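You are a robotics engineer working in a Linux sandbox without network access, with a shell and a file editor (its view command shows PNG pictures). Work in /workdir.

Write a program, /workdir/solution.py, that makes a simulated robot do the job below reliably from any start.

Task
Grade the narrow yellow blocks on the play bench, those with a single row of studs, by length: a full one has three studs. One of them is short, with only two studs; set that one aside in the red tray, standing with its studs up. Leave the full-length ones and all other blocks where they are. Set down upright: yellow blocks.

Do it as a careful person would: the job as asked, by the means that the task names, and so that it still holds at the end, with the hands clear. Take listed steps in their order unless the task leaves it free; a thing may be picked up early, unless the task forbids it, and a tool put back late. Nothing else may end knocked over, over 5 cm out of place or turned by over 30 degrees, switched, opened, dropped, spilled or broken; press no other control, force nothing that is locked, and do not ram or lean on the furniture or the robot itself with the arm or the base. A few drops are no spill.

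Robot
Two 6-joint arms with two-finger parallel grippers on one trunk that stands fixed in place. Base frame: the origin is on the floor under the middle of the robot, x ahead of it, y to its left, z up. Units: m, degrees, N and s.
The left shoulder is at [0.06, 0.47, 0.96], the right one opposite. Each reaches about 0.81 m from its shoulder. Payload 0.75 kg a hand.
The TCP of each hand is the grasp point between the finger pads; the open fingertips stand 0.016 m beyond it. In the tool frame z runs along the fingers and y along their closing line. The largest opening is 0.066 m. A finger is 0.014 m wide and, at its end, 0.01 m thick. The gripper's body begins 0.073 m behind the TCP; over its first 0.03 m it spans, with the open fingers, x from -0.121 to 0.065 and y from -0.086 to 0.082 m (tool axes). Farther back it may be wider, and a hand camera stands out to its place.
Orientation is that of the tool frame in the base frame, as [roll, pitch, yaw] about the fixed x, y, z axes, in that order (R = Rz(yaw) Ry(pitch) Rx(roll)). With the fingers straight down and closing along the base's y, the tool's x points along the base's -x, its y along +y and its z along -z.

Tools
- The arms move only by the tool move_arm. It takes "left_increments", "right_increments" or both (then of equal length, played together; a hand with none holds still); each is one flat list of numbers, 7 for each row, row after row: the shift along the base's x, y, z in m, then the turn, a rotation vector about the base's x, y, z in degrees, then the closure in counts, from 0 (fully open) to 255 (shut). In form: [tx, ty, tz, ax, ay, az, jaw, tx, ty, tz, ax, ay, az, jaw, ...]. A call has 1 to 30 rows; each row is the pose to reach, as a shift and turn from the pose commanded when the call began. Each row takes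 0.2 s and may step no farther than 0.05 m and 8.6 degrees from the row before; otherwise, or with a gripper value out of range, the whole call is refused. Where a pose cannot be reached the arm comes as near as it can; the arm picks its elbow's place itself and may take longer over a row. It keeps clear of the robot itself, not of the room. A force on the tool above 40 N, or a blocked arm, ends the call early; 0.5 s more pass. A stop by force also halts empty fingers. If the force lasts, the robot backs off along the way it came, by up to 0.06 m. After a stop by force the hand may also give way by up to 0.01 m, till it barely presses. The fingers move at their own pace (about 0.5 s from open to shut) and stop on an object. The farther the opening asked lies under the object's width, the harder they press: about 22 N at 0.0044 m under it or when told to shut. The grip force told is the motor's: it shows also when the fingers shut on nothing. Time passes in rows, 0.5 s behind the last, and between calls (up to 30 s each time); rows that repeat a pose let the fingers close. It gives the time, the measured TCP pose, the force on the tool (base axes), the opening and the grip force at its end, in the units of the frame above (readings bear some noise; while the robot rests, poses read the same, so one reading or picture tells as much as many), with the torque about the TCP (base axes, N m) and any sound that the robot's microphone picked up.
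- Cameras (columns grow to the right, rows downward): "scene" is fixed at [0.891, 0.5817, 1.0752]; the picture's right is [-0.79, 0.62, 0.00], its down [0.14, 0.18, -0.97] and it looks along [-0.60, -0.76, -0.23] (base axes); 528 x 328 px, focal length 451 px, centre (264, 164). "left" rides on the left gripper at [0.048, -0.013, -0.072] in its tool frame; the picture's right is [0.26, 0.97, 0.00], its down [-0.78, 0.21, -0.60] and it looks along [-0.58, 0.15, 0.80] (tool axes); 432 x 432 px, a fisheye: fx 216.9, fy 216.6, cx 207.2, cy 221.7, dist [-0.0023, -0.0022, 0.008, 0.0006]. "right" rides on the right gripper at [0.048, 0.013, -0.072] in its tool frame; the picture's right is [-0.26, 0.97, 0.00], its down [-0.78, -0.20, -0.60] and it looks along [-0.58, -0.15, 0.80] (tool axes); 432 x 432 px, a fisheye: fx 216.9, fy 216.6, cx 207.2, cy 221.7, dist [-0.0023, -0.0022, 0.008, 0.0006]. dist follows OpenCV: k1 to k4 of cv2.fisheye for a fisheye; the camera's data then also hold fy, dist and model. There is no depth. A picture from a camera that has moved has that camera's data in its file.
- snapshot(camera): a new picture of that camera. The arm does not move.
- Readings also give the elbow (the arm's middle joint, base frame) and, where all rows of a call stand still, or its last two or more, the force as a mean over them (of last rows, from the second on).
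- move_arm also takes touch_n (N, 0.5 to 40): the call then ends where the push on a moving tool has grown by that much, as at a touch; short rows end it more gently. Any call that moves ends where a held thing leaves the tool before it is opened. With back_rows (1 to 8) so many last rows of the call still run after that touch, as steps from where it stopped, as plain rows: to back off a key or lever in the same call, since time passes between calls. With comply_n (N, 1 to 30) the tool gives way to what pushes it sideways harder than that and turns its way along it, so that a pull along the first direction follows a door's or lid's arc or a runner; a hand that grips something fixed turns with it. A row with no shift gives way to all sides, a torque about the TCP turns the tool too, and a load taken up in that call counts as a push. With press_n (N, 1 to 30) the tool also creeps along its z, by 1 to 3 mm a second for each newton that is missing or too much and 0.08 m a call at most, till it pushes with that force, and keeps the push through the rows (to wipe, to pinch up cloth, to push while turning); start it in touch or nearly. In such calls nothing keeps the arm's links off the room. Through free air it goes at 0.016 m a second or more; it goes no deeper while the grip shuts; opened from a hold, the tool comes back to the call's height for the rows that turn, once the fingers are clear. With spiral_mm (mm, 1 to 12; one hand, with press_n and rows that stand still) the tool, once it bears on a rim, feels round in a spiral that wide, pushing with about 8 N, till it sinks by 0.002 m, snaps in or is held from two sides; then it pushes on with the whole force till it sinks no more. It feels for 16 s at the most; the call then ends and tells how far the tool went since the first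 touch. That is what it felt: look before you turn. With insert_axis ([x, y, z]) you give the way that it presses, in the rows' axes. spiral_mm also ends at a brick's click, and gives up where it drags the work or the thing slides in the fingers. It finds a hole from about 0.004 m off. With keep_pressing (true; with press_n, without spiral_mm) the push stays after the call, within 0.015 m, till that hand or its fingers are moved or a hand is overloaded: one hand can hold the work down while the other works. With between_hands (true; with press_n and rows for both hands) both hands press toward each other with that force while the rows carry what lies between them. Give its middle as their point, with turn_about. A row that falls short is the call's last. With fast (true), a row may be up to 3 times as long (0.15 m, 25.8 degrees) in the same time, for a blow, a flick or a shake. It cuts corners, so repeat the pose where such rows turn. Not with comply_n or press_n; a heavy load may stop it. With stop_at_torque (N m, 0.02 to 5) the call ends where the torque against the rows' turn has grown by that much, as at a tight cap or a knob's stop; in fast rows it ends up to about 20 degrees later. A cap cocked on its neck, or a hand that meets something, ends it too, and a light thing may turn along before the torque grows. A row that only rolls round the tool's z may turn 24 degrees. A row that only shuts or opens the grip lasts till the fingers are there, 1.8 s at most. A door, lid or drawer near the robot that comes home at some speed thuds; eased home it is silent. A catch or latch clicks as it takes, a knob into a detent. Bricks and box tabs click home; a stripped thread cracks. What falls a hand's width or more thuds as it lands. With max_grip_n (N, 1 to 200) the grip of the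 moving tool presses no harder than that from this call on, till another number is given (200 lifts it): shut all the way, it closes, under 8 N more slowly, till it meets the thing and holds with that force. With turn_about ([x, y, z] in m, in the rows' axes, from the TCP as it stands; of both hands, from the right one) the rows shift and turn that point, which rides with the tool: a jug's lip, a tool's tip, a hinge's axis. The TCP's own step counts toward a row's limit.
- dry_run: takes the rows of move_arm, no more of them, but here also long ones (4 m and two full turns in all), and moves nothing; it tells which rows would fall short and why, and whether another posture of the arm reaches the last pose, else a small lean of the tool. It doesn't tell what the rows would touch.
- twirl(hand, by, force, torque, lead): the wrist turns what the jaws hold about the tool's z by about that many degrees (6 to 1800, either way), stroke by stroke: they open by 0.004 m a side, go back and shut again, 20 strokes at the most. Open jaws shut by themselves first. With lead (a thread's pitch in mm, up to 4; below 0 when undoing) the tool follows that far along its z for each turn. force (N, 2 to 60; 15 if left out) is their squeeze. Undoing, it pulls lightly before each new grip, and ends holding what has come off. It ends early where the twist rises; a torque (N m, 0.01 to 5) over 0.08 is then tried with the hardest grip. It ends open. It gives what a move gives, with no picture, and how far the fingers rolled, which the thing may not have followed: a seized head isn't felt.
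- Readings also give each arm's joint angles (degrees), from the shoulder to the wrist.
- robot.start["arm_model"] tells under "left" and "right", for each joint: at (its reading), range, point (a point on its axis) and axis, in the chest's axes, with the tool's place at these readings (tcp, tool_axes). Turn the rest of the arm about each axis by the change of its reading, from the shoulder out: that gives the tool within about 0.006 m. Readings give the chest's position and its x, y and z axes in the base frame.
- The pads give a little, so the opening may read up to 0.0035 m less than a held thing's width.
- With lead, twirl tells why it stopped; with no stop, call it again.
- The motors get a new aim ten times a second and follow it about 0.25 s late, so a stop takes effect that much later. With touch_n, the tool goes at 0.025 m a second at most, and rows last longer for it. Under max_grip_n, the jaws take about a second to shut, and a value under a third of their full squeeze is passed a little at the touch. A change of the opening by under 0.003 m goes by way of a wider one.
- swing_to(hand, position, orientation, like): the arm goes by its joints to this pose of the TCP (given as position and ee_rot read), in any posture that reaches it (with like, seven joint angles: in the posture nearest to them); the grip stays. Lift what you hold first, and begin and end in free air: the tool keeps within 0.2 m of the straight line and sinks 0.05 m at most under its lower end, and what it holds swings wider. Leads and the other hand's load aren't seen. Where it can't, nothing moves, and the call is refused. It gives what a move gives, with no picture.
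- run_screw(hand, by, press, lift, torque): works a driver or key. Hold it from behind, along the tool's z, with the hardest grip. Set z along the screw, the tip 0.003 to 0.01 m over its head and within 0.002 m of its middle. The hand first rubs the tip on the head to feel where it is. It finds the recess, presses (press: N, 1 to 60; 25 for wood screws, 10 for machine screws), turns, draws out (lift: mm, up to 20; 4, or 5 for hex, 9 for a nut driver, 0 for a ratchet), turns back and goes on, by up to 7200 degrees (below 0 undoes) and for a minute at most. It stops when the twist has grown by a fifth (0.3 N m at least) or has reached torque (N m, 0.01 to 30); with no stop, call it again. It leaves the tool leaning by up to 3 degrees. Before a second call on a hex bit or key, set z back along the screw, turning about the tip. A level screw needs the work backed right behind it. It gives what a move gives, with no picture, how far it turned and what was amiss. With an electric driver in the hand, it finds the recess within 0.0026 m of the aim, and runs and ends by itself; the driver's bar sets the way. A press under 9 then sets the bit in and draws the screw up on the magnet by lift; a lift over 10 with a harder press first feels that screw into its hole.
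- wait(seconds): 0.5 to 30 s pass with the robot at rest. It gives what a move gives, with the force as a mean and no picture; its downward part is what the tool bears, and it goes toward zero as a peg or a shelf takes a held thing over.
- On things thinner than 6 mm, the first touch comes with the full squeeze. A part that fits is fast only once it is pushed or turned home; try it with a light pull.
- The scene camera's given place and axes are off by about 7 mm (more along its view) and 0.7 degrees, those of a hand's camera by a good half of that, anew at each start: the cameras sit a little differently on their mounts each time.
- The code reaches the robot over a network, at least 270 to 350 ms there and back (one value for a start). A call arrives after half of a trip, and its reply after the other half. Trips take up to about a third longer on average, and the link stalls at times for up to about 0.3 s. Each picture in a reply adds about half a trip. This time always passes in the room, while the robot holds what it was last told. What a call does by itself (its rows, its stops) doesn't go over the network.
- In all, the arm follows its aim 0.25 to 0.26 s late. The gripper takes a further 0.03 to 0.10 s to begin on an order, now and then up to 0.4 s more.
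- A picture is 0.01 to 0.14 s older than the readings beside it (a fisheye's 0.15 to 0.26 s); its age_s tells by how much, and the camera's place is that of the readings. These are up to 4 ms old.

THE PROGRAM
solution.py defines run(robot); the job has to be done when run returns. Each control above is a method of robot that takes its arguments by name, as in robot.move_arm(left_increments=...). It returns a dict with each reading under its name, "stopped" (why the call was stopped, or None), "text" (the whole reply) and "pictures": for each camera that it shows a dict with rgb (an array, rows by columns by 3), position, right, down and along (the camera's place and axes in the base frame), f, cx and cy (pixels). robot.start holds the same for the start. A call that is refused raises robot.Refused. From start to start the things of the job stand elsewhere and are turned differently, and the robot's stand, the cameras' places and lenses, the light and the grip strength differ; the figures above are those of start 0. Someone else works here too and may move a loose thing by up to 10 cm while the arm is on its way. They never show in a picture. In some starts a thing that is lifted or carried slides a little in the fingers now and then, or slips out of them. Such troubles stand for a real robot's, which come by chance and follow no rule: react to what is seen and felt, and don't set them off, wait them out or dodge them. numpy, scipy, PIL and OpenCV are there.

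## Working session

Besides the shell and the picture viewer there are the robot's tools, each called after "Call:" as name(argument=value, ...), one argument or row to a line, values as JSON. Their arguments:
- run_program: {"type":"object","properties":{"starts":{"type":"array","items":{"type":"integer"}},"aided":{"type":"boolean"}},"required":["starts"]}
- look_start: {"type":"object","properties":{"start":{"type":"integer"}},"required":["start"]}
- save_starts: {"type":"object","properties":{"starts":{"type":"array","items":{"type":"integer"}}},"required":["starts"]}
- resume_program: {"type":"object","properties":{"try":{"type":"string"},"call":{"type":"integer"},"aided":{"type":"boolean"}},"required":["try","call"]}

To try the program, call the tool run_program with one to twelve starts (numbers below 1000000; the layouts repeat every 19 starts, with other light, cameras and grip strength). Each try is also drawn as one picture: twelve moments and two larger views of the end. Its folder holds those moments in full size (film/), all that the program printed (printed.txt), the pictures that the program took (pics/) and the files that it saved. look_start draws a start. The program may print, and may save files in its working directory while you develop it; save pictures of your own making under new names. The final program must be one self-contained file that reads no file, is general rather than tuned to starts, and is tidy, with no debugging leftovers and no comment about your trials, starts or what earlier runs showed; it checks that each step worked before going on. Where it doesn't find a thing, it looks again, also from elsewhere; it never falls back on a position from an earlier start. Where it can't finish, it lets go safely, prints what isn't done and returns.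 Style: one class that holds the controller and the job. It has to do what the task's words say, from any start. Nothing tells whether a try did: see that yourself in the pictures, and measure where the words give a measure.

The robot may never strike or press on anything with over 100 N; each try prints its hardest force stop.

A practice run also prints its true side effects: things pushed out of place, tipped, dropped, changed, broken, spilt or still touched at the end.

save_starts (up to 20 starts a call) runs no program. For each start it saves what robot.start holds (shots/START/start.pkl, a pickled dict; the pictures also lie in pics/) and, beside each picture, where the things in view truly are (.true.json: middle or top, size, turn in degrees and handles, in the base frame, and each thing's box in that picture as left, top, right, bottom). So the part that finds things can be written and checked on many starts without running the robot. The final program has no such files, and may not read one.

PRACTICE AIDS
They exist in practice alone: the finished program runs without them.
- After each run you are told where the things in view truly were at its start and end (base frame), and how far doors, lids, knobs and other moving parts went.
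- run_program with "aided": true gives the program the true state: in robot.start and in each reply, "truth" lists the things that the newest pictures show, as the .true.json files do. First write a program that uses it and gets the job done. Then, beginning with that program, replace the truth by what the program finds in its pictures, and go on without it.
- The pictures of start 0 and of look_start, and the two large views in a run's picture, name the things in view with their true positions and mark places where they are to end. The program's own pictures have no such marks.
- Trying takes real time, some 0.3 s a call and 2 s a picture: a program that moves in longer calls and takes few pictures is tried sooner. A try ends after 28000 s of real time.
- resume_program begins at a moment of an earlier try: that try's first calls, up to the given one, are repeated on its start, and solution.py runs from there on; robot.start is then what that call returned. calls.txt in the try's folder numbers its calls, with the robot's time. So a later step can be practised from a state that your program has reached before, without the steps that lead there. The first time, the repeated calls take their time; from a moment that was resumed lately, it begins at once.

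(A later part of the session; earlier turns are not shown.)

```bash
cd /workdir; sed -n 520,1100p dev/main.py
```

```text
        marks = np.append(marks, marks[-1])
        for first in range(0, len(marks) - 1, 30):
            origin, rows = marks[first], marks[first + 1:first + 31]
            self.lead[hand] = leads[rows[-1]]
            if not self.send(hand, np.hstack([pos[rows] - pos[origin], rotvec(rot[rows] @ rot[origin].T)])):
                return False
        return True

    def line(self, hand, pos, rot):
        """Poses along a straight line to a goal, the wrist turning as its joints' ranges allow."""
        here, facing = self.pose(hand)
        ends = self.joints(hand, here, facing), self.joints(hand, pos, self.reachable(hand, pos, rot)[0])
        return np.linspace(here, pos, 300), spin(self.lean[hand]) @ tool_pose(hand, np.linspace(*ends, 300))[1]

    def move(self, hand, pos, rot, step=GENTLE, tolerance=0.003):
        """Go straight to a pose and make up what the arm falls short; False if it is held off."""
        error = np.inf
        for _ in range(3):
            ran = self.follow(hand, *self.line(hand, pos, rot), step)
            miss = self.pose(hand)[0] - pos
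            stuck, error = length(miss) > error - 0.002, length(miss)
            if ran and error < tolerance:
                break
            if step <= GENTLE and miss[2] > (0.006 if stuck else 0.013):
                return False
        return error < 2 * tolerance

    def headroom(self, pos, rot):
        """How far the hand, with what it holds, is above the height at which it may travel."""
        points = hand_shape(OPENING)
        if self.grasp:
            points = np.vstack([points, (BLOCK_BOX - self.grasp.pos) @ self.grasp.rot])
        points = placed(points, pos, rot)
        tops = np.interp(points[..., 0] - PLATFORM_X, [0.02, 0.06], [PLATFORM_Z, self.bench_z + CLUTTER_HEIGHT])
        return (points[..., 2] - tops).min(-1) - TRAVEL_GAP

    def rise(self, hand):
        """Lift the hand straight up to where it may travel."""
        pos, rot = self.pose(hand)
        lift = -self.headroom(pos, rot)
        return lift < 0.008 or self.move(hand, pos + (lift + 0.005) * UP, rot, 2 * GENTLE, 0.01)

    def travel(self, hand, pos, rot):
        """Go to a pose over everything on the bench, ending above it if it is too low."""
        for _ in range(3):
            if not self.rise(hand):
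                return False
            way, turns = self.line(hand, pos, rot)
            lift = np.maximum(-self.headroom(way, turns), 0)
            way[:, 2] += np.maximum(lift - np.linspace(lift[0], 0, len(lift)), 0)
            turns[1:] = self.reachable(hand, way[1:], turns[1:])[0]
            if self.follow(hand, way, turns, BRISK) and length(self.pose(hand)[0] - way[-1]) < 0.015:
                return True
        return False

    def set_jaws(self, hand, opening):
        counts = int(np.clip(255 * (1 - opening / OPENING), 0, 255))
        if counts != self.jaw[hand]:
            self.jaw[hand] = counts
            self.send(hand, np.zeros((4, 6)))
        return self.readings[hand + "_gripper_width"]

    def park(self, hand):
        parked = length(self.pose(hand)[0] - PARKED[hand]) < 0.04
        return parked or self.travel(hand, PARKED[hand], FINGERS_DOWN)

    def use(self, hand):
        """Make this the hand at work, with the other one out of its way."""
        self.hand = hand
        return self.park(HANDS[1 - HANDS.index(hand)])

    # ------------------------------------------------------------ seeing

    def look(self):
        """Study a new picture of the hand at work; returns which of block and tray it showed."""
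        self.looks += 1
        if self.looks > MOST_LOOKS:
            raise GiveUp
        picture = self.robot.snapshot(camera=self.hand)["pictures"][self.hand]
        return self.study(self.hand, picture)

    def study(self, hand, picture):
        pivot = self.pose(hand)[0]
        view = make_view(picture, pivot, self.lean[hand])
        tray = self.spot_tray(view, 3.0)
        levelled = tray and tray.backed > 0.7 and tray.size > 90 and tray.cost < 60
        if levelled:
            self.lean[hand] = self.lean[hand] + tray.lean
            view = make_view(picture, pivot, self.lean[hand])
        things = view.mask["yellow"] | view.mask["red"] | view.mask["cool"]
        bare = ~(things | view.mask["hidden"])
        if self.tray:
            things &= ~(view.mask["red"] & grow(silhouette(view, "tray", self.tray.pos, self.tray.rot), 12))
        block = None if self.grasp else self.spot_block(view, ~(things | view.mask["hidden"]))
        if block:
            things &= ~grow(silhouette(view, "short", *block.shown), 4)
            self.map_bench(make_view(picture, pivot, self.lean[hand] + block.lean), bare, things)
            if block.cost < 30 and not levelled:
                self.lean[hand] = self.lean[hand] + 0.4 * block.lean
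        elif self.grasp:
            self.map_bench(view, bare, things & ~grow(silhouette(view, "short", *self.held_pose()), 40))
        return {name for name, fit in (("block", block), ("tray", tray)) if fit}

    def note_footing(self, view, fit, floor):
        corners = placed(CORNERS[fit.kind], fit.pos, fit.rot)
        self.on_bench += list(corners[corners[:, 2] < fit.place[2] + 0.005, :2])
        if length(fit.place - view.position) < 0.25:
            self.bench_z = fit.place[2] - floor

    def unmoved_tray(self, view):
        fit = self.tray and refit(view, "red", self.tray)
        if not (fit and fit.filled > 0.95 and fit.backed > 0.25 and fit.size > 90):
            return None
        if fit.backed > 0.45 and fit.cost < 100:
            self.tray = fit
        return fit if length((fit.place - self.tray.place)[:2]) < 0.02 else None

    def spot_tray(self, view, lean_spread):
        """The red tray's fit. A far or partial view only confirms that it stands where it stood."""
        confirmed = self.unmoved_tray(view)
        found = [(*locate(view, blob), blob) for blob in blobs(view.mask["red"], 200)]
        for place, area, _ in [item for item in found if item[1] > 0.006][:2]:
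            pieces = [blob for other, size, blob in found if size and length(other - place) < 0.14]
            patch = edge_patch(view, "red", np.any(pieces, axis=0))
            fit = patch and identify(view, patch, [("tray", "upright")], place, lean_spread)
            if (fit and fit.filled > 0.96 and fit.backed > (0.72 if confirmed else 0.6) and fit.cost < 100
                    and length(fit.lean) < 9 and abs(fit.place[2] - BENCH_Z) < 0.03
                    and (fit.size > 90 or not self.tray)):
                self.tray = fit
                self.note_footing(view, fit, 0.0)
                return fit
            self.hints["tray"].append((100 - 2000 * area, place))
        return confirmed

    def yellow_fits(self, view, lean_spread):
        """Fits of the yellow things that could be the short block, nearest to its last place first."""
        found = [(*locate(view, blob), blob) for blob in blobs(view.mask["yellow"], 120)]
        found = [(place, blob) for place, area, blob in found if 0.0009 < area < 0.008]
        centre = self.block.place if self.block else view.pivot
        for place, blob in sorted(found, key=lambda item: length(item[0] - centre))[:5]:
            patch = edge_patch(view, "yellow", blob)
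            fit = patch and identify(view, patch, YELLOW_KINDS, place, lean_spread)
            if fit and fit.kind == "short" and fit.overlap > 0.6:
                yield fit

    def add_hint(self, fit):
        away = length(fit.place - self.block.place) if self.block else (fit.rest != "upright") * 0.2
        self.hints["block"].append((fit.cost + 100 * (1 - fit.backed) + 400 * away, fit.place))

    def lone_block(self, view, ground):
        """A free-standing block whose length the view proves, or which is where the short one was."""
        for fit in self.yellow_fits(view, 2.5):
            away = length(fit.place - self.block.place) if self.block else np.inf
            clear = (fit.overlap > 0.84 and fit.cost < 100 and fit.size > 38
                     and abs(fit.place[2] - BENCH_Z) < 0.028)
            followed = away < 0.025 and fit.rest == self.block.rest and fit.backed > 0.4
            graded = (fit.backed > 0.7 and (fit.rest == "upright" or away < 0.25)
                      and no_third_stud(view, ground, fit))
            if clear and (followed or graded):
                return fit
            self.add_hint(fit)
        return None

    def unmoved_block(self, view):
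        fit = self.untouched and refit(view, "yellow", self.block)
        return fit if fit and fit.filled > 0.92 and fit.backed > 0.4 and fit.size > 38 else None

    def moved_block(self, view, ground):
        """A short block on a part of the bench that was free, however near other yellow things are."""
        newly = self.free & self.covered(view, view.mask["yellow"])
        for cells in blobs(trim(newly, 4), 100)[:2]:
            guess = resting("short", "upright", np.append(self.cells[cells].mean(0), self.bench_z), 0)
            fit = refit(view, "yellow", guess, range(0, 180, 15))
            if (fit and fit.filled > 0.94 and fit.backed > 0.5 and fit.size > 38
                    and self.free[self.footprint(fit, 0)].mean() > 0.7 and no_third_stud(view, ground, fit)):
                return fit
        return None

    def spot_block(self, view, ground):
        fit = self.lone_block(view, ground) or self.unmoved_block(view) or self.moved_block(view, ground)
        if fit:
            self.block, self.untouched = fit, True
            self.note_footing(view, fit, TRAY_FLOOR * self.in_tray())
        return fit

    def footprint(self, block, margin):
        """The cells of the bench under a block."""
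        half = np.ptp(BLOCK_BOX @ RESTS[block.rest].T, axis=0)[:2] / 2
        return np.all(np.abs((self.cells - block.place[:2]) @ turn("z", block.yaw)[:2, :2]) < half + margin, -1)

    def against(self, view, mask, height):
        """The cells near the camera whose point at this height over the bench appears on a mask."""
        points = np.dstack([self.cells, np.full(self.free.shape, self.bench_z + height)])
        return (length(points - view.position) < 0.4) & sample(view, mask, points)

    def covered(self, view, things):
        """The cells that the things on a mask may stand on."""
        return self.against(view, things, 0.004) & self.against(view, things, 0.03)

    def map_bench(self, view, bare, things):
        """Note which cells are free, but for the short block, and which have other things on them."""
        free = self.against(view, bare, 0.004) | self.against(view, bare, 0.03)
        if not self.grasp:
            free |= self.footprint(self.block, 0.004)
        taken = self.covered(view, trim(things, 2)) & ~free
        self.clutter = self.clutter & ~free | taken
        self.free = self.free & ~taken | free

    def in_tray(self):
        return bool(self.tray) and beyond_rim(self.tray, self.block.place) < -TRAY_WALL

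    def look_at(self, place, aside):
        """Look down on a place with the holding or else the nearer hand, turned aside by some degrees."""
        hand = self.hand if self.grasp else min(
            HANDS, key=lambda hand: length(place - SHOULDER[hand]) - 0.06 * (hand == self.hand))
        outward = (place - SHOULDER[hand]) * [1, 1, 0]
        pos = place - unit(outward) * max(length(outward) - 0.59, 0)
        pos[2] = self.bench_z + VIEW_HEIGHT
        rot = turn("z", atan(outward[1], outward[0]) + aside) @ FINGERS_DOWN
        if self.use(hand) and self.travel(hand, pos, rot) and not self.holds():
            self.set_jaws(hand, OPENING)
        return self.look()

    def search(self, thing):
        """Look for 'block' or 'tray': where it was, where it seems to be, then all over the bench."""
        last = getattr(self, thing)
        planned = [(130 + 10 * i, np.array([*xy, BENCH_Z])) for i, xy in enumerate(SURVEY)]
        if last:
            planned += [(0, last.place)] + [(110, last.place + [*shift, 0]) for shift in NEARBY]
        for aside in (0, 50):
            visited = []
            while len(visited) < len(planned) + 6:
                places = [(doubt, place) for doubt, place in planned + self.hints[thing]
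                          if all(length((place - other)[:2]) > 0.04 for other in visited)]
                if not places:
                    break
                visited.append(min(places, key=lambda item: item[0])[1])
                if thing in self.look_at(visited[-1], aside):
                    self.hints[thing] = []
                    return True
        self.trouble = f"the {thing} was not found"
        return False

    # ------------------------------------------------------------ planning

    def clearance(self, points, tips=0):
        """Least distance of each set of points from the things about; tips may come near the bench."""
        outside, inside = (cv2.distanceTransform(mask.astype(np.uint8), cv2.DIST_L2, 5) * CELL
                           for mask in (~self.clutter, self.clutter))
        cell = np.clip(np.rint((points[..., :2] - WORK_AREA[0]) / CELL), 0, np.array(inside.shape) - 1)
        height = points[..., 2] - self.bench_z
        wall = np.abs(beyond_rim(self.tray, points) + TRAY_WALL / 2) - TRAY_WALL / 2
        obstacles = (((outside - inside)[tuple(np.moveaxis(cell.astype(int), -1, 0))], height - CLUTTER_HEIGHT),
                     (wall, height - TRAY_HEIGHT),
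                     (points[..., 0] - PLATFORM_X, points[..., 2] - PLATFORM_Z))
        gaps = [(np.hypot(np.maximum(beside, 0), np.maximum(over, 0))
                 + np.minimum(np.maximum(beside, over), 0)).min(-1) for beside, over in obstacles]
        return np.min(gaps + [height[..., tips:].min(-1, initial=1.0)], axis=0)

    def hand_clearance(self, pos, rot, width):
        return self.clearance(placed(hand_shape(min(width + 0.01, OPENING)), pos, rot), 8)

    @staticmethod
    def crowding(gap):
        return 2 * (0.024 / np.clip(gap, 0.004, 0.024) - 1) ** 2 + 16000 * np.maximum(0.004 - gap, 0)

    def handling_cost(self, hand, pos, rot, grasps):
        """For each block pose and each grasp, how awkward it is to have the hand there."""
        costs = np.full((len(pos), len(grasps.pos)), np.inf)
        level = np.abs(rot[:, 2] @ grasps.rot[:, :, 1].T) < 0.2
        from_above = rot[:, 2] @ grasps.rot[:, :, 2].T < -0.3
        for width in np.unique(grasps.width):
            i, j = np.nonzero(level & from_above & (grasps.width == width))
            if len(i) == 0:
                continue
            tcp = pos[i] + (rot[i] @ grasps.pos[j, :, None])[..., 0]
            tool, slant = self.reachable(hand, tcp, rot[i] @ grasps.rot[j])
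            joints = self.joints(hand, tcp, tool)
            strain = np.maximum(np.maximum(JOINT_RANGE[0] - joints, joints - JOINT_RANGE[1]).max(-1), 0)
            cost = (slant / 4) ** 2 + (strain / 2) ** 3 + (acos(-tool[:, 2, 2]) / 40) ** 2
            fair = (slant < 20) & (strain < 8)
            gap = self.hand_clearance(tcp[fair], tool[fair], width)
            costs[i[fair], j[fair]] = cost[fair] + self.crowding(gap)
        return costs

    def stands(self):
        """Poses in which the block may be put down: in the tray, or where the bench is known to be."""
        offsets = grid(np.linspace(-0.03, 0.03, 7), np.linspace(-0.02, 0.02, 5)).reshape(-1, 2)
        goals = self.tray.place + offsets @ self.tray.rot[:, :2].T + TRAY_FLOOR * UP
        hull = cv2.convexHull(np.float32(self.on_bench) * 1000)
        spots = np.vstack([self.cells[::8, ::8].reshape(-1, 2), self.block.place[:2]])
        inside = np.array([cv2.pointPolygonTest(hull, tuple(xy * 1000), True) for xy in spots]) / 1000
        spots = np.column_stack([spots, np.full(len(spots), self.bench_z)])
        usable = (inside > 0.01) & (beyond_rim(self.tray, spots) > 0.025)
        groups = [("upright", goals, (length(offsets) / 0.03) ** 2, True)]
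        for rest in ["upright"] if self.block.rest == "upright" else ["upright", "on end", "on its side"]:
            groups.append((rest, spots[usable], np.maximum(2 - inside[usable] / 0.02, 0) ** 2, False))

        poses = []
        for rest, places, costs, final in groups:
            for yaw in np.arange(0, 180 if rest == "upright" else 360, 15):
                pos, rot = resting_pose("short", rest, places, yaw)
                gap = self.clearance(placed(BLOCK_BOX, pos, rot), len(BLOCK_BOX))
                for twin in (rot, rot @ turn("z", 180)):
                    poses += [(p, twin, cost, final, rest) for p, cost in zip(pos, costs + self.crowding(gap))
                              if cost < WORST_COST]
        return records(poses, "pos", "rot", "cost", "final", "rest")

    def plan(self):
        """The stands, each with the least cost of finishing the job by way of it."""
        stands = self.stands()
        firm = select(GRASPS, GRASPS.cost < 3)
        handling = np.array([self.handling_cost(hand, stands.pos, stands.rot, firm) for hand in HANDS])
        stands.total = np.where(stands.final, stands.cost, np.inf)
        for _ in range(5):
            onward = (handling + stands.total[:, None]).min(1) + firm.cost
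            regrasp = REGRASP_COST + (handling + onward[:, None]).min((0, 2))
            stands.total = stands.cost + np.where(stands.final, 0, regrasp)
        return stands

    def change(self, last, hand, pos, rot):
        """A small cost for turning the hand far, or a larger one for giving up the last target."""
        if last is None:
            return angle_between(rot, self.pose(hand)[1]) / 300
        return 3 * (hand != last.hand) + np.minimum(angle_between(rot, last.rot) / 15, 2) + np.minimum(
            length(pos - last.pos) / 0.02, 1)

    def choose_grasp(self, last):
        """Hand and tool pose with which to take the block from where it is; None if there is none."""
        stands, block = self.plan(), self.block
        pos, rot = placed(GRASPS.pos, block.pos, block.rot), block.rot @ GRASPS.rot
        targets = []
        for hand in HANDS:
            costs = (self.handling_cost(hand, block.pos[None], block.rot[None], GRASPS)[0]
                     + self.change(last, hand, pos, rot) + GRASPS.cost)
            likely = np.argsort(costs)[:24]
            onward = self.handling_cost(hand, stands.pos, stands.rot, select(GRASPS, likely))
            targets += zip(costs[likely] + (onward + stands.total[:, None]).min(0), [hand] * len(likely), likely)
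        cost, hand, g = min(targets)
        if cost > WORST_COST:
            return None
        return SimpleNamespace(hand=hand, pos=pos[g], rot=self.reachable(hand, pos[g], rot[g])[0],
                               grasp=select(GRASPS, g), needs="block", cost=cost)

    def choose_stand(self, last):
        """Where the tool is to be when it lets go of the block; None if it can do so nowhere."""
        stands, hand = self.plan(), self.hand
        pos, rot = stands.pos + stands.rot @ self.grasp.pos, stands.rot @ self.grasp.rot
        costs = (self.handling_cost(hand, stands.pos, stands.rot, select(self.grasp, None))[:, 0]
                 + self.change(last, hand, pos, rot) + stands.total)
        s = np.argmin(costs)
        if costs[s] > WORST_COST:
            return None
        return SimpleNamespace(hand=hand, pos=pos[s], rot=self.reachable(hand, pos[s], rot[s])[0],
                               rest=stands.rest[s], needs="tray" if stands.final[s] else None, cost=costs[s])

    # ------------------------------------------------------------ handling

    def room_to_open(self, pos, rot, width):
        """An opening that shares the room between the block and whatever stands next to it."""
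        return min(width + 0.01 + max(self.hand_clearance(pos, rot, width) - 0.003, 0), OPENING)

    def check_hold(self):
        """Note if the block has left the fingers; it is then expected below them."""
        self.block.place = np.append(self.pose(self.hand)[0][:2], self.bench_z)
        if self.readings[self.hand + "_gripper_width"] < 0.015:
            self.grasp, self.trouble = None, "the block slipped out of the fingers"

    def holds(self):
        return self.grasp is not None

    def close_in(self, choose, standoff, height):
        """Bring the hand to height over a target, which is chosen anew after every look.

        A new or shifted target is first looked at from standoff back along the fingers.
        """
        target, close, carrying = None, False, self.holds()
        for _ in range(10):
            last, target = target, choose(target)
            if target is None:
                self.trouble = "no safe way to take the block on was found"
                return None
            steady = (last is not None and last.hand == target.hand and length(last.pos - target.pos) < 0.03
                      and angle_between(last.rot, target.rot) < 16)
            pos, rot = self.pose(target.hand)
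            if steady and close and length((pos - target.pos)[:2]) < 0.008 and angle_between(rot, target.rot) < 8:
                return target
            close = steady and self.move(target.hand, target.pos + height * UP, target.rot)
            if not steady and self.use(target.hand):
                self.travel(target.hand, target.pos - standoff * target.rot[:, 2], target.rot)
            if self.holds() != carrying:
                return None
            if target.needs not in self.look() | {None}:
                if not self.search(target.needs) or self.holds() != carrying:
                    return None
                target = None
        self.trouble = "the hand could not be brought into place"
        return None

    def reach_round(self, target):
        """Lower the open fingers round the block, trying a little to either side if they are held off."""
        for aside in (0.0, 0.003, -0.003):
            goal = target.pos + aside * target.rot[:, 1]
            if aside:
                self.move(target.hand, np.append(goal[:2], self.pose(target.hand)[0][2] + 0.012), target.rot)
            if self.move(target.hand, goal, target.rot):
                return True
        return False

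    def pick_up(self, target):
        """Grip the block and lift it; True if it is then in the fingers."""
        hand, opening = target.hand, self.room_to_open(target.pos, target.rot, target.grasp.width)
        self.set_jaws(hand, opening)
        self.trouble, self.untouched = "the fingers did not close on the block", False
        if not self.reach_round(target):
            return False
        if abs(self.set_jaws(hand, 0.0) - target.grasp.width) > 0.006:
            self.set_jaws(hand, opening)
            return False
        self.grasp, self.taken_from = target.grasp, target
        self.rise(hand)
        return self.holds()

    def lower(self, target):
        """Lower the block till something bears it; False unless that is near the expected height."""
        hand, shortfall = self.hand, 0.0
        self.trouble = "the block did not come to rest where it should"
        if not self.move(hand, target.pos + 0.026 * UP, target.rot):
            return False
        for _ in range(15):
            pos, rot = self.pose(hand)
            goal = pos - 0.004 * UP
            self.follow(hand, *self.line(hand, goal, rot), GENTLE)
            if not self.holds():
                return False
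            shortfall = max(shortfall + self.pose(hand)[0][2] - goal[2] - 0.001, 0)
            if shortfall > 0.005:
                self.send(hand, np.array([[0, 0, shortfall, 0, 0, 0]]))
                return True
        return False

    def let_go(self):
        width, self.grasp = self.grasp.width, None
        self.set_jaws(self.hand, self.room_to_open(*self.pose(self.hand), width))
        self.rise(self.hand)

    def put_down(self):
        """Carry the block to its next stand and leave it there."""
        for _ in range(3):
            target = self.holds() and self.close_in(self.choose_stand, 0.14, 0.08)
            if not target:
                return
            if self.lower(target):
                self.block.rest = target.rest
                self.let_go()
                return
            self.rise(self.hand)

    def put_back(self):
        """Leave a block that cannot be taken on where it was picked up."""
        if self.holds():
            self.travel(self.hand, self.taken_from.pos, self.taken_from.rot)
            self.lower(self.taken_from)
        if self.holds():
            self.let_go()

    # ------------------------------------------------------------ the whole

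    def glance_round(self):
        """Take from the first pictures where the tray is and where the short block may be."""
        pictures = self.robot.start["pictures"]
        view = make_view(pictures["scene"], np.array(pictures["scene"]["position"]), np.zeros(3))
        self.spot_tray(view, 0.7)
        for fit in self.yellow_fits(view, 0.7):
            self.add_hint(fit)
        for hand in HANDS:
            self.study(hand, pictures[hand])

    def finished(self):
        return self.untouched and self.block.rest == "upright" and self.in_tray()

    def work(self):
        """Move the block on till it is seen upright in the tray; False if that cannot be done."""
        self.glance_round()
        if not (self.tray or self.search("tray")):
            return False
        for _ in range(MOST_ROUNDS):
            if not self.search("block"):
                return False
            target = not self.finished() and self.close_in(self.choose_grasp, 0.1, 0.055)
            if self.finished():
                return True
            if target and self.pick_up(target):
                self.put_down()
                self.put_back()
        return False

    def run(self):
        try:
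            done = self.work()
        except (GiveUp, self.robot.Refused):
            done = False
        self.put_back()
        for hand in HANDS:
            self.park(hand)
        if done:
            print("Done: the short yellow block stands upright in the red tray.")
        else:
            print(f"Not done: the short yellow block does not stand in the red tray; {self.trouble}.")


def run(robot):
    BlockGrader(robot).run()
```

```bash
cd /workdir; cat dev/hook.py; cat dev/ed.py; ls runs | tail -30; grep -v '^study\|add_hint\|   #' runs/009_start9/trace.txt | cut -c1-260 | head -150
```

```text
# ======== development hook
import pickle, time, traceback, copy
_LOG=[]; _OUT=[]
def _p(*a): _OUT.append(' '.join(str(x) for x in a))
def _mm(v): return '['+' '.join('%.0f'%(1000*x) for x in v)+']'
def _dg(v): return '['+' '.join('%.1f'%x for x in v)+']'
class _Rec:
    def __init__(s,r): s.r=r; s.start=r.start; s.Refused=r.Refused; s.truth=r.start.get('truth'); s.n=0
    def move_arm(s,**k):
        o=s.r.move_arm(**k); s.n+=1
        h=[x for x in k if x.endswith('_increments')][0][:-11]
        _p('   #%d mv %s rows %d t=%.1f'%(s.n,h[0],len(k[h+'_increments'])//7,o['clock']),_mm(o[h+'_position']),'cmd',_mm(k[h+'_increments'][-7:-4]),'F',_dg(o[h+'_wrist_force']),'w %.4f'%o[h+'_gripper_width'],('STOPPED '+o['stopped']) if o['stopped'] else '',
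           ' '.join(l for l in o['text'].split('\n') if not l.startswith(('left_','right_','clock','chest','left joints','right joints')))[:300])
        return o
    def snapshot(s,**k):
        o=s.r.snapshot(**k); s.n+=1; s.truth=o.get('truth'); return o
def _state(j): return copy.deepcopy({k:v for k,v in vars(j).items() if k not in ('robot','readings','cells')})|{'readings':{k:v for k,v in j.readings.items() if k not in('pictures','truth')}}
def _wrap(name,show):
    f=getattr(BlockGrader,name)
    def g(j,*a,**k):
        if name=='study': _LOG.append((j.robot.n,a[0],a[1],_state(j),j.robot.truth))
        t=time.process_time(); o=f(j,*a,**k); s=show(j,a,o)
        if s is not None: _p(name,s,'(%.1fs)'%(time.process_time()-t) if time.process_time()-t>1.5 else '')
        return o
    setattr(BlockGrader,name,g)
def _tr(j,name):
    for t in j.robot.truth or []:
        if t['name']==name: return t
def _fit(j,f,name):
    if f is None: return 'none'
    s='%s %s yaw %.0f c%.0f o%.2f f%.2f b%.2f s%.0f lean%s'%(f.rest,_mm(f.place),f.yaw%180,f.cost,f.overlap,f.filled,f.backed,f.size,_dg(f.lean[:2]))
    t=_tr(j,name)
    if t: s+=' ERR'+_mm(f.place[:2]-(t.get('centre') or t['top'])[:2])+' %.0f tilt %s'%((f.yaw-t['yaw']+90)%180-90,t.get('tilt'))
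    return s
def _tg(j,a,t):
    if t is None: return 'none'
    return ' '.join('%s=%s'%(k,v if k!='cost' else round(v,1)) for k,v in vars(t).items() if k not in('pos','rot','grasp'))+(_mm(t.grasp.pos) if hasattr(t,'grasp') else '')+' '+_mm(t.pos)+' tilt %.0f roll %.0f yaw %.0f gap %.0f'%(np.degrees(np.arcsin(-t.rot[2,0])),np.degrees(np.arcsin(t.rot[2,1])),atan(-t.rot[0,1],t.rot[1,1]),1000*j.hand_clearance(t.pos,t.rot,PITCH))
_wrap('spot_tray',lambda j,a,o:o and _fit(j,o,'tray red'))
_wrap('spot_block',lambda j,a,o:_fit(j,o,'two-stud block'))
for _n in ('unmoved_block','moved_block'): _wrap(_n,lambda j,a,o:'used' if o else None)
_wrap('add_hint',lambda j,a,o:_fit(j,a[0],'two-stud block'))
_wrap('study',lambda j,a,o:'#%d %s lean %s bench %.3f'%(j.robot.n,a[0],_dg(j.lean[a[0]][:2]),j.bench_z))
_wrap('choose_grasp',_tg); _wrap('choose_stand',_tg)
for _n in ('pick_up','lower','search','reach_round'): _wrap(_n,lambda j,a,o:'== %s'%o)
for _n in ('move','travel'): _wrap(_n,lambda j,a,o:None if o else 'FAILED to '+_mm(a[1]))
def run(robot):
    j=BlockGrader(_Rec(robot))
    try:
        if '_before' in globals(): _before(j)
        j.run()
    except Exception: _p(traceback.format_exc()); print(traceback.format_exc()[-600:])
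    open('trace.txt','w').write('\n'.join(_OUT)+'\n'); pickle.dump(_LOG,open('log.pkl','wb'))
    print('calls',j.robot.n,'looks',j.looks,'clock',j.readings['clock'],'picks',[l[11:16].strip() for l in _OUT if l.startswith('pick_up')],'lowers',[l[9:14].strip() for l in _OUT if l.startswith('lower')],'stops',sum('STOPPED' in l for l in _OUT))
class Ed:
    def __init__(s,f='/workdir/dev/main.py'): s.f=f; s.s=open(f).read()
    def between(s,a,b,new):
        assert s.s.count(a)==1,(a,s.s.count(a))
        i=s.s.index(a); j=s.s.index(b,i); s.s=s.s[:i]+new+s.s[j:]
    def rep(s,a,b):
        assert s.s.count(a)==1,(a,s.s.count(a)); s.s=s.s.replace(a,b)
    def save(s): open(s.f,'w').write(s.s)
005_start3
005_start9
006_start0
006_start1
006_start2
006_start3
006_start4
006_start5
008_start0
008_start1
008_start10
008_start12
008_start13
008_start2
008_start3
008_start4
008_start5
008_start6
008_start7
008_start8
009_start10
009_start11
009_start14
009_start15
009_start16
009_start17
009_start18
009_start21
009_start40
009_start9
spot_tray upright [306 70 777] yaw 78 c14 o0.99 f1.00 b1.00 s95 lean[0.3 -0.9] ERR[-13 -2] -0 tilt None 
spot_block none (5.3s)
spot_tray upright [321 77 772] yaw 82 c18 o0.99 f1.00 b0.82 s128 lean[-0.4 -2.3] ERR[2 5] 4 tilt None 
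spot_block none (2.1s)
spot_tray upright [312 73 767] yaw 79 c15 o0.98 f1.00 b0.34 s111 lean[-0.7 0.6] ERR[-7 1] 1 tilt None 
spot_block upright [344 -142 761] yaw 170 c7 o0.98 f1.00 b1.00 s58 lean[-2.2 -0.3] ERR[-2 -2] -0 tilt 0 (1.8s)
search == True (3.0s)
choose_grasp hand=right needs=block cost=0.3[0 0 27] [344 -142 788] tilt 7 roll -0 yaw -10 gap 37 (2.8s)
spot_tray upright [324 64 760] yaw 77 c34 o0.99 f1.00 b0.46 s120 lean[-1.1 -1.5] ERR[5 -8] -1 tilt None 
spot_block upright [342 -143 760] yaw 169 c36 o0.96 f0.99 b1.00 s64 lean[0.1 1.5] ERR[-4 -3] -1 tilt 0 (1.5s)
choose_grasp hand=right needs=block cost=0.2[0 0 27] [342 -143 787] tilt 7 roll -0 yaw -11 gap 37 (2.3s)
spot_block upright [340 -60 761] yaw 156 c32 o0.97 f1.00 b0.99 s97 lean[-0.1 -0.5] ERR[2 -3] -2 tilt 0 (2.4s)
choose_grasp hand=right needs=block cost=98.3[25 0 29] [318 -50 790] tilt 38 roll 0 yaw 156 gap 2 (2.7s)
spot_tray upright [317 75 764] yaw 78 c95 o0.91 f0.97 b0.50 s121 lean[-2.0 0.6] ERR[-2 3] -0 tilt None 
spot_block upright [340 -57 767] yaw 159 c21 o0.97 f0.99 b0.91 s73 lean[-1.7 -1.4] ERR[2 -0] 1 tilt 0 
choose_grasp hand=right needs=block cost=53.8[-16 0 58] [355 -63 825] tilt 15 roll -0 yaw -21 gap 3 (2.3s)
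spot_tray upright [318 64 764] yaw 78 c6 o0.99 f1.00 b0.41 s162 lean[0.4 -0.0] ERR[-1 -8] -0 tilt None 
spot_block upright [342 -63 754] yaw 157 c37 o0.95 f0.98 b0.96 s54 lean[1.1 -0.8] ERR[4 -6] -1 tilt 0 (1.7s)
choose_grasp hand=right needs=block cost=19.9[-25 0 29] [365 -73 783] tilt -30 roll -0 yaw -23 gap 8 (2.0s)
spot_tray upright [327 64 766] yaw 78 c17 o0.99 f1.00 b0.44 s143 lean[-1.9 -1.5] ERR[8 -8] -0 tilt None 
spot_block upright [337 -56 764] yaw 160 c52 o0.95 f0.98 b1.00 s61 lean[0.6 2.0] ERR[-1 1] 2 tilt 0 
choose_grasp hand=right needs=block cost=83.1[-16 0 58] [352 -61 822] tilt 23 roll 0 yaw -20 gap 2 (2.0s)
spot_tray upright [318 64 763] yaw 77 c7 o0.99 f1.00 b0.45 s166 lean[0.8 -0.2] ERR[-1 -8] -1 tilt None 
spot_block upright [347 -68 754] yaw 157 c49 o0.95 f0.97 b0.95 s56 lean[0.0 -2.2] ERR[9 -11] -1 tilt 0 (2.0s)
choose_grasp hand=right needs=block cost=20.9[-25 0 29] [369 -78 783] tilt -7 roll 0 yaw -23 gap 7 (3.0s)
spot_tray upright [323 66 766] yaw 77 c18 o0.99 f1.00 b0.43 s147 lean[0.0 -0.3] ERR[4 -6] -1 tilt None 
unmoved_block used 
spot_block upright [338 -58 760] yaw 156 c87 o0.92 f0.94 b0.98 s62 lean[0.4 0.8] ERR[0 -1] -2 tilt 0 (5.9s)
choose_grasp hand=right needs=block cost=43.3[-16 0 58] [353 -64 818] tilt 7 roll 0 yaw -24 gap 4 (2.2s)
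spot_tray upright [319 65 766] yaw 78 c8 o0.99 f1.00 b0.40 s160 lean[0.9 -0.0] ERR[-0 -7] -0 tilt None 
spot_block upright [337 -62 757] yaw 157 c18 o0.95 f0.99 b0.90 s55 lean[0.6 1.0] ERR[-1 -5] -1 tilt 0 
choose_grasp hand=right needs=block cost=27.8[-16 0 58] [352 -68 815] tilt 0 roll -0 yaw -23 gap 6 (2.2s)
spot_tray upright [322 66 764] yaw 77 c20 o0.99 f1.00 b0.41 s173 lean[0.9 -0.3] ERR[3 -6] -1 tilt None 
spot_block upright [341 -60 760] yaw 157 c12 o0.97 f1.00 b0.94 s70 lean[0.6 -1.7] ERR[3 -3] -1 tilt 0 (1.6s)
choose_grasp hand=right needs=block cost=40.9[-25 0 29] [364 -69 789] tilt -30 roll 0 yaw -23 gap 5 (2.6s)
spot_tray upright [325 66 764] yaw 78 c48 o0.98 f1.00 b0.40 s145 lean[-1.2 -0.7] ERR[6 -6] -0 tilt None 
unmoved_block used 
spot_block upright [339 -56 763] yaw 161 c108 o0.91 f0.94 b1.00 s61 lean[0.2 0.8] ERR[1 1] 3 tilt 0 (3.9s)
spot_tray upright [322 65 767] yaw 79 c45 o0.98 f0.99 b0.72 s148 lean[-0.8 -2.2] ERR[3 -7] 1 tilt None 
spot_block upright [339 -57 763] yaw 157 c9 o0.97 f1.00 b1.00 s58 lean[0.3 1.4] ERR[1 -0] -1 tilt 0 
search == True (2.3s)
choose_grasp hand=right needs=block cost=86.6[25 0 29] [316 -48 792] tilt 30 roll -0 yaw 157 gap 2 (2.1s)
spot_tray upright [322 67 773] yaw 79 c87 o0.96 f0.97 b0.57 s133 lean[0.6 2.0] ERR[3 -5] 1 tilt None 
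spot_block upright [340 -58 768] yaw 159 c26 o0.97 f0.99 b0.95 s73 lean[-0.8 1.6] ERR[2 -1] 1 tilt 0 (1.8s)
choose_grasp hand=right needs=block cost=124.5[25 0 29] [316 -49 797] tilt 38 roll 0 yaw 159 gap 0 (2.0s)
spot_tray upright [320 68 772] yaw 81 c115 o0.97 f0.98 b0.38 s161 lean[0.8 1.9] ERR[1 -4] 3 tilt None 
spot_block upright [338 -55 767] yaw 158 c29 o0.98 f0.99 b0.81 s118 lean[0.1 1.8] ERR[0 2] 0 tilt 0 (2.3s)
choose_grasp hand=right needs=block cost=94.4[25 0 29] [315 -46 796] tilt 30 roll 0 yaw 158 gap 2 (2.6s)
spot_tray upright [320 68 768] yaw 79 c111 o0.96 f0.97 b0.43 s165 lean[0.2 1.4] ERR[1 -4] 1 tilt None 
spot_block upright [337 -55 765] yaw 158 c37 o0.97 f0.99 b0.96 s110 lean[0.7 1.5] ERR[-1 2] -0 tilt 0 (2.2s)
choose_grasp hand=right needs=block cost=88.6[25 0 29] [313 -45 794] tilt 30 roll 0 yaw 158 gap 2 (2.4s)
move FAILED to [313 -45 794] 
move FAILED to [312 -48 842] 
move FAILED to [312 -48 794] 
move FAILED to [315 -43 842] 
move FAILED to [315 -43 794] 
reach_round == False 
pick_up == False 
spot_tray upright [328 65 768] yaw 73 c30 o0.98 f0.99 b0.71 s144 lean[0.9 -0.9] ERR[1 -6] -0 tilt None 
spot_block upright [340 -56 762] yaw 156 c7 o0.98 f1.00 b1.00 s56 lean[0.1 1.1] ERR[-0 0] -2 tilt 0 (1.6s)
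search == True (2.6s)
choose_grasp hand=right needs=block cost=34.3[25 0 29] [317 -46 791] tilt 30 roll -0 yaw 156 gap 5 (2.0s)
spot_tray upright [329 75 770] yaw 74 c77 o0.94 f0.98 b0.58 s132 lean[0.1 1.5] ERR[2 4] 1 tilt None 
spot_block upright [341 -56 768] yaw 158 c24 o0.97 f0.99 b0.96 s74 lean[-0.8 1.3] ERR[1 0] 0 tilt 0 (1.5s)
choose_grasp hand=right needs=block cost=106.1[-16 0 58] [356 -62 826] tilt 30 roll 0 yaw -22 gap 1 (2.3s)
spot_tray upright [328 62 765] yaw 72 c9 o0.99 f1.00 b0.44 s169 lean[0.8 -0.5] ERR[1 -9] -1 tilt None 
spot_block upright [347 -63 756] yaw 157 c55 o0.94 f0.97 b1.00 s58 lean[2.0 -0.7] ERR[7 -7] -1 tilt 0 (1.5s)
choose_grasp hand=right needs=block cost=70.5[-25 0 29] [370 -73 785] tilt -30 roll 0 yaw -23 gap 3 (2.5s)
spot_tray upright [337 61 772] yaw 73 c21 o0.99 f1.00 b0.40 s147 lean[-1.8 -1.6] ERR[10 -10] 0 tilt None 
spot_block upright [341 -55 764] yaw 160 c66 o0.94 f0.97 b1.00 s60 lean[0.9 2.1] ERR[1 1] 2 tilt 0 
choose_grasp hand=right needs=block cost=114.8[-16 0 58] [356 -61 822] tilt 30 roll -0 yaw -20 gap -1 (2.5s)
spot_tray upright [328 62 764] yaw 72 c10 o0.99 f1.00 b0.45 s170 lean[0.9 -0.3] ERR[1 -9] -1 tilt None 
spot_block upright [344 -67 756] yaw 157 c50 o0.95 f0.97 b0.98 s59 lean[0.3 0.8] ERR[4 -11] -1 tilt 0 (1.7s)
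choose_grasp hand=right needs=block cost=104.1[-16 0 58] [359 -73 814] tilt 30 roll -0 yaw -23 gap 2 (1.9s)
spot_tray upright [326 60 763] yaw 73 c12 o0.99 f1.00 b0.37 s147 lean[-0.8 0.0] ERR[-1 -11] 0 tilt None 
spot_block upright [338 -61 754] yaw 158 c51 o0.96 f0.99 b0.89 s80 lean[4.6 5.6] ERR[-2 -5] -0 tilt 0 
choose_grasp hand=right needs=block cost=70.0[25 0 29] [315 -51 783] tilt 30 roll 0 yaw 158 gap 4 (1.8s)
spot_tray upright [327 76 765] yaw 73 c90 o0.91 f0.97 b0.48 s132 lean[-0.6 1.5] ERR[0 5] 0 tilt None 
spot_block upright [340 -57 767] yaw 158 c18 o0.97 f0.99 b0.95 s78 lean[-1.1 0.9] ERR[-0 -1] -0 tilt 0 
choose_grasp hand=right needs=block cost=86.4[-16 0 58] [355 -63 825] tilt 23 roll -0 yaw -22 gap 1 (2.3s)
spot_tray upright [327 62 763] yaw 72 c8 o0.99 f1.00 b0.45 s165 lean[0.7 -0.2] ERR[0 -9] -1 tilt None 
spot_block upright [353 -66 753] yaw 156 c49 o0.94 f0.97 b1.00 s53 lean[1.2 -3.3] ERR[13 -10] -2 tilt 0 
choose_grasp hand=right needs=block cost=38.4[-18 0 29] [370 -73 782] tilt 38 roll 0 yaw 156 gap 5 (2.2s)
spot_tray upright [326 71 766] yaw 73 c88 o0.92 f0.95 b0.48 s102 lean[-0.7 1.1] ERR[-1 -0] -0 tilt None 
spot_block upright [341 -58 765] yaw 159 c20 o0.96 f0.99 b0.88 s57 lean[-0.9 0.1] ERR[1 -2] 1 tilt 0 
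choose_grasp hand=right needs=block cost=114.4[-16 0 58] [357 -64 823] tilt 30 roll -0 yaw -21 gap -0 (2.4s)
spot_tray upright [328 61 763] yaw 72 c11 o0.99 f1.00 b0.44 s168 lean[1.7 -0.4] ERR[1 -10] -1 tilt None 
spot_block upright [344 -66 756] yaw 157 c41 o0.95 f0.98 b0.99 s59 lean[1.6 0.0] ERR[4 -10] -1 tilt 0 (1.6s)
choose_grasp hand=right needs=block cost=52.3[-16 0 58] [359 -72 814] tilt 15 roll 0 yaw -23 gap 5 (2.0s)
spot_tray upright [330 63 764] yaw 72 c8 o0.99 f1.00 b0.37 s160 lean[1.2 -0.6] ERR[3 -8] -1 tilt None 
spot_block upright [341 -60 758] yaw 156 c39 o0.96 f0.99 b0.95 s75 lean[2.1 1.2] ERR[1 -4] -2 tilt 0 (2.0s)
spot_tray upright [329 65 767] yaw 73 c37 o0.98 f0.99 b0.70 s146 lean[0.7 -0.9] ERR[2 -6] -0 tilt None 
spot_block upright [340 -56 763] yaw 156 c9 o0.97 f1.00 b1.00 s59 lean[0.9 0.6] ERR[-0 0] -2 tilt 0 
search == True (2.0s)
choose_grasp hand=right needs=block cost=35.9[25 0 29] [317 -46 792] tilt 30 roll 0 yaw 156 gap 5 (1.8s)
spot_tray upright [328 75 768] yaw 74 c77 o0.93 f0.98 b0.56 s131 lean[0.5 0.7] ERR[1 4] 1 tilt None 
spot_block upright [340 -56 768] yaw 158 c22 o0.97 f0.99 b0.96 s74 lean[-0.4 0.4] ERR[0 -0] 0 tilt 0 
choose_grasp hand=right needs=block cost=99.8[-16 0 58] [355 -62 826] tilt 23 roll -0 yaw -22 gap 0 (1.9s)
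spot_tray upright [327 62 763] yaw 72 c11 o0.99 f1.00 b0.46 s167 lean[1.2 -0.3] ERR[-0 -9] -1 tilt None 
spot_block upright [347 -65 754] yaw 157 c40 o0.95 f0.97 b1.00 s56 lean[1.5 -1.4] ERR[7 -9] -1 tilt 0 
choose_grasp hand=right needs=block cost=84.2[-16 0 58] [363 -72 812] tilt 23 roll -0 yaw -23 gap 2 (1.8s)
spot_tray upright [330 62 762] yaw 72 c12 o0.98 f1.00 b0.37 s155 lean[1.1 -0.6] ERR[3 -9] -1 tilt None 
spot_block upright [339 -60 758] yaw 157 c47 o0.96 f0.98 b0.95 s82 lean[3.5 2.7] ERR[-1 -4] -1 tilt 0 
choose_grasp hand=right needs=block cost=53.6[25 0 29] [316 -50 787] tilt 30 roll -0 yaw 157 gap 4 (1.8s)
spot_tray upright [327 76 764] yaw 73 c85 o0.91 f0.97 b0.54 s130 lean[0.0 0.9] ERR[0 5] 0 tilt None 
spot_block upright [340 -56 767] yaw 158 c22 o0.97 f0.99 b0.96 s75 lean[-0.2 0.2] ERR[-0 -0] -0 tilt 0 
choose_grasp hand=right needs=block cost=84.8[-16 0 58] [355 -62 825] tilt 23 roll -0 yaw -22 gap 1 (2.0s)
spot_tray upright [326 63 763] yaw 72 c8 o0.99 f1.00 b0.47 s166 lean[1.3 -0.1] ERR[-1 -8] -1 tilt None 
spot_block upright [350 -65 754] yaw 157 c41 o0.95 f0.98 b1.00 s54 lean[1.9 -2.7] ERR[10 -9] -1 tilt 0 (1.6s)
choose_grasp hand=right needs=block cost=81.1[-16 0 58] [366 -71 812] tilt 23 roll -0 yaw -23 gap 3 (2.2s)
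spot_tray upright [330 62 761] yaw 72 c11 o0.98 f1.00 b0.36 s153 lean[1.1 -0.6] ERR[3 -9] -1 tilt None 
spot_block upright [339 -61 757] yaw 157 c36 o0.96 f0.98 b0.97 s82 lean[2.8 2.2] ERR[-1 -5] -1 tilt 0 
choose_grasp hand=right needs=block cost=68.5[25 0 29] [316 -51 786] tilt 30 roll 0 yaw 157 gap 4 (1.8s)
spot_tray upright [327 75 763] yaw 73 c95 o0.92 f0.97 b0.52 s130 lean[-0.3 0.7] ERR[-0 4] -0 tilt None 
spot_block upright [340 -56 767] yaw 158 c21 o0.97 f0.99 b0.95 s75 lean[-0.0 0.1] ERR[-0 0] 0 tilt 0 
choose_grasp hand=right needs=block cost=106.1[-16 0 58] [355 -62 825] tilt 30 roll -0 yaw -22 gap 1 (2.0s)
spot_tray upright [327 62 763] yaw 72 c8 o0.99 f1.00 b0.43 s165 lean[1.8 -0.2] ERR[-0 -9] -1 tilt None 
spot_block upright [348 -63 755] yaw 157 c55 o0.94 f0.97 b1.00 s56 lean[3.2 -1.9] ERR[8 -7] -1 tilt 0 
choose_grasp hand=right needs=block cost=69.8[-25 0 29] [371 -72 784] tilt -22 roll -0 yaw -23 gap 3 (2.1s)
spot_tray upright [332 64 761] yaw 73 c14 o0.99 f1.00 b0.44 s147 lean[-0.5 -0.1] ERR[5 -7] -0 tilt None 
spot_block none (3.5s)
spot_tray upright [330 64 766] yaw 73 c43 o0.98 f0.99 b0.70 s148 lean[0.2 -1.6] ERR[3 -7] -0 tilt None 
spot_block upright [340 -56 763] yaw 156 c8 o0.98 f1.00 b1.00 s62 lean[0.7 -0.1] ERR[0 -0] -2 tilt 0 (2.5s)
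search == True (3.7s)
choose_grasp hand=right needs=block cost=33.1[25 0 29] [317 -46 792] tilt 30 roll -0 yaw 156 gap 5 (1.8s)
spot_tray upright [328 75 767] yaw 73 c72 o0.93 f0.98 b0.57 s131 lean[0.3 0.8] ERR[1 4] 0 tilt None 
spot_block upright [340 -56 768] yaw 158 c20 o0.97 f0.99 b0.96 s73 lean[-0.2 0.3] ERR[0 -0] 0 tilt 0 
spot_tray upright [329 65 767] yaw 73 c31 o0.98 f0.99 b0.71 s146 lean[0.6 -1.6] ERR[2 -6] -0 tilt None 
spot_block upright [340 -56 763] yaw 156 c8 o0.97 f1.00 b1.00 s57 lean[0.1 1.1] ERR[0 -0] -2 tilt 0 
search == True (2.0s)
choose_grasp hand=right needs=block cost=40.6[25 0 29] [317 -46 792] tilt 30 roll -0 yaw 156 gap 5 (1.8s)
spot_tray upright [329 75 769] yaw 74 c80 o0.94 f0.98 b0.57 s131 lean[0.2 1.7] ERR[2 4] 1 tilt None 
spot_block upright [341 -56 768] yaw 158 c21 o0.97 f0.99 b0.96 s74 lean[-0.4 1.3] ERR[1 0] 0 tilt 0 
choose_grasp hand=right needs=block cost=106.1[-16 0 58] [356 -62 826] tilt 30 roll -0 yaw -22 gap 0 (1.9s)
spot_tray upright [329 62 765] yaw 72 c9 o0.99 f1.00 b0.44 s168 lean[0.9 -0.4] ERR[2 -9] -1 tilt None 
spot_block upright [347 -64 756] yaw 157 c59 o0.94 f0.96 b1.00 s58 lean[1.7 -0.7] ERR[7 -8] -1 tilt 0 
choose_grasp hand=right needs=block cost=69.5[-25 0 29] [370 -74 785] tilt -15 roll 0 yaw -23 gap 3 (1.9s)
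spot_tray upright [333 65 768] yaw 73 c13 o0.99 f1.00 b0.44 s152 lean[-0.1 -0.4] ERR[6 -6] -0 tilt None 
unmoved_block used 
spot_block upright [343 -57 761] yaw 157 c98 o0.91 f0.93 b1.00 s60 lean[-0.2 0.8] ERR[3 -1] -1 tilt 0 (3.8s)
choose_grasp hand=right needs=block cost=85.2[-16 0 58] [358 -63 819] tilt 23 roll 0 yaw -23 gap 1 (2.1s)
spot_tray upright [328 62 765] yaw 72 c11 o0.99 f1.00 b0.46 s169 lean[0.6 -0.1] ERR[1 -9] -1 tilt None 
spot_block upright [350 -64 753] yaw 157 c44 o0.95 f0.97 b1.00 s57 lean[1.9 -1.7] ERR[10 -8] -1 tilt 0 
choose_grasp hand=right needs=block cost=74.5[25 0 29] [327 -54 782] tilt 15 roll -0 yaw 157 gap 3 (1.8s)
spot_tray upright [328 68 767] yaw 74 c98 o0.94 f0.95 b0.64 s140 lean[0.1 0.5] ERR[1 -3] 1 tilt None 
spot_block upright [338 -54 764] yaw 158 c29 o0.96 f0.99 b1.00 s68 lean[0.9 0.6] ERR[-2 2] 0 tilt 0 
choose_grasp hand=right needs=block cost=77.8[25 0 29] [315 -45 793] tilt 30 roll 0 yaw 158 gap 3 (1.8s)
spot_tray upright [324 72 772] yaw 79 c133 o0.96 f0.98 b0.40 s162 lean[0.6 1.2] ERR[-3 1] 6 tilt None 
spot_block upright [338 -54 766] yaw 158 c36 o0.98 f0.99 b0.99 s111 lean[0.2 1.7] ERR[-2 2] -0 tilt 0 
choose_grasp hand=right needs=block cost=72.3[25 0 29] [315 -44 795] tilt 30 roll 0 yaw 158 gap 3 (2.3s)
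```

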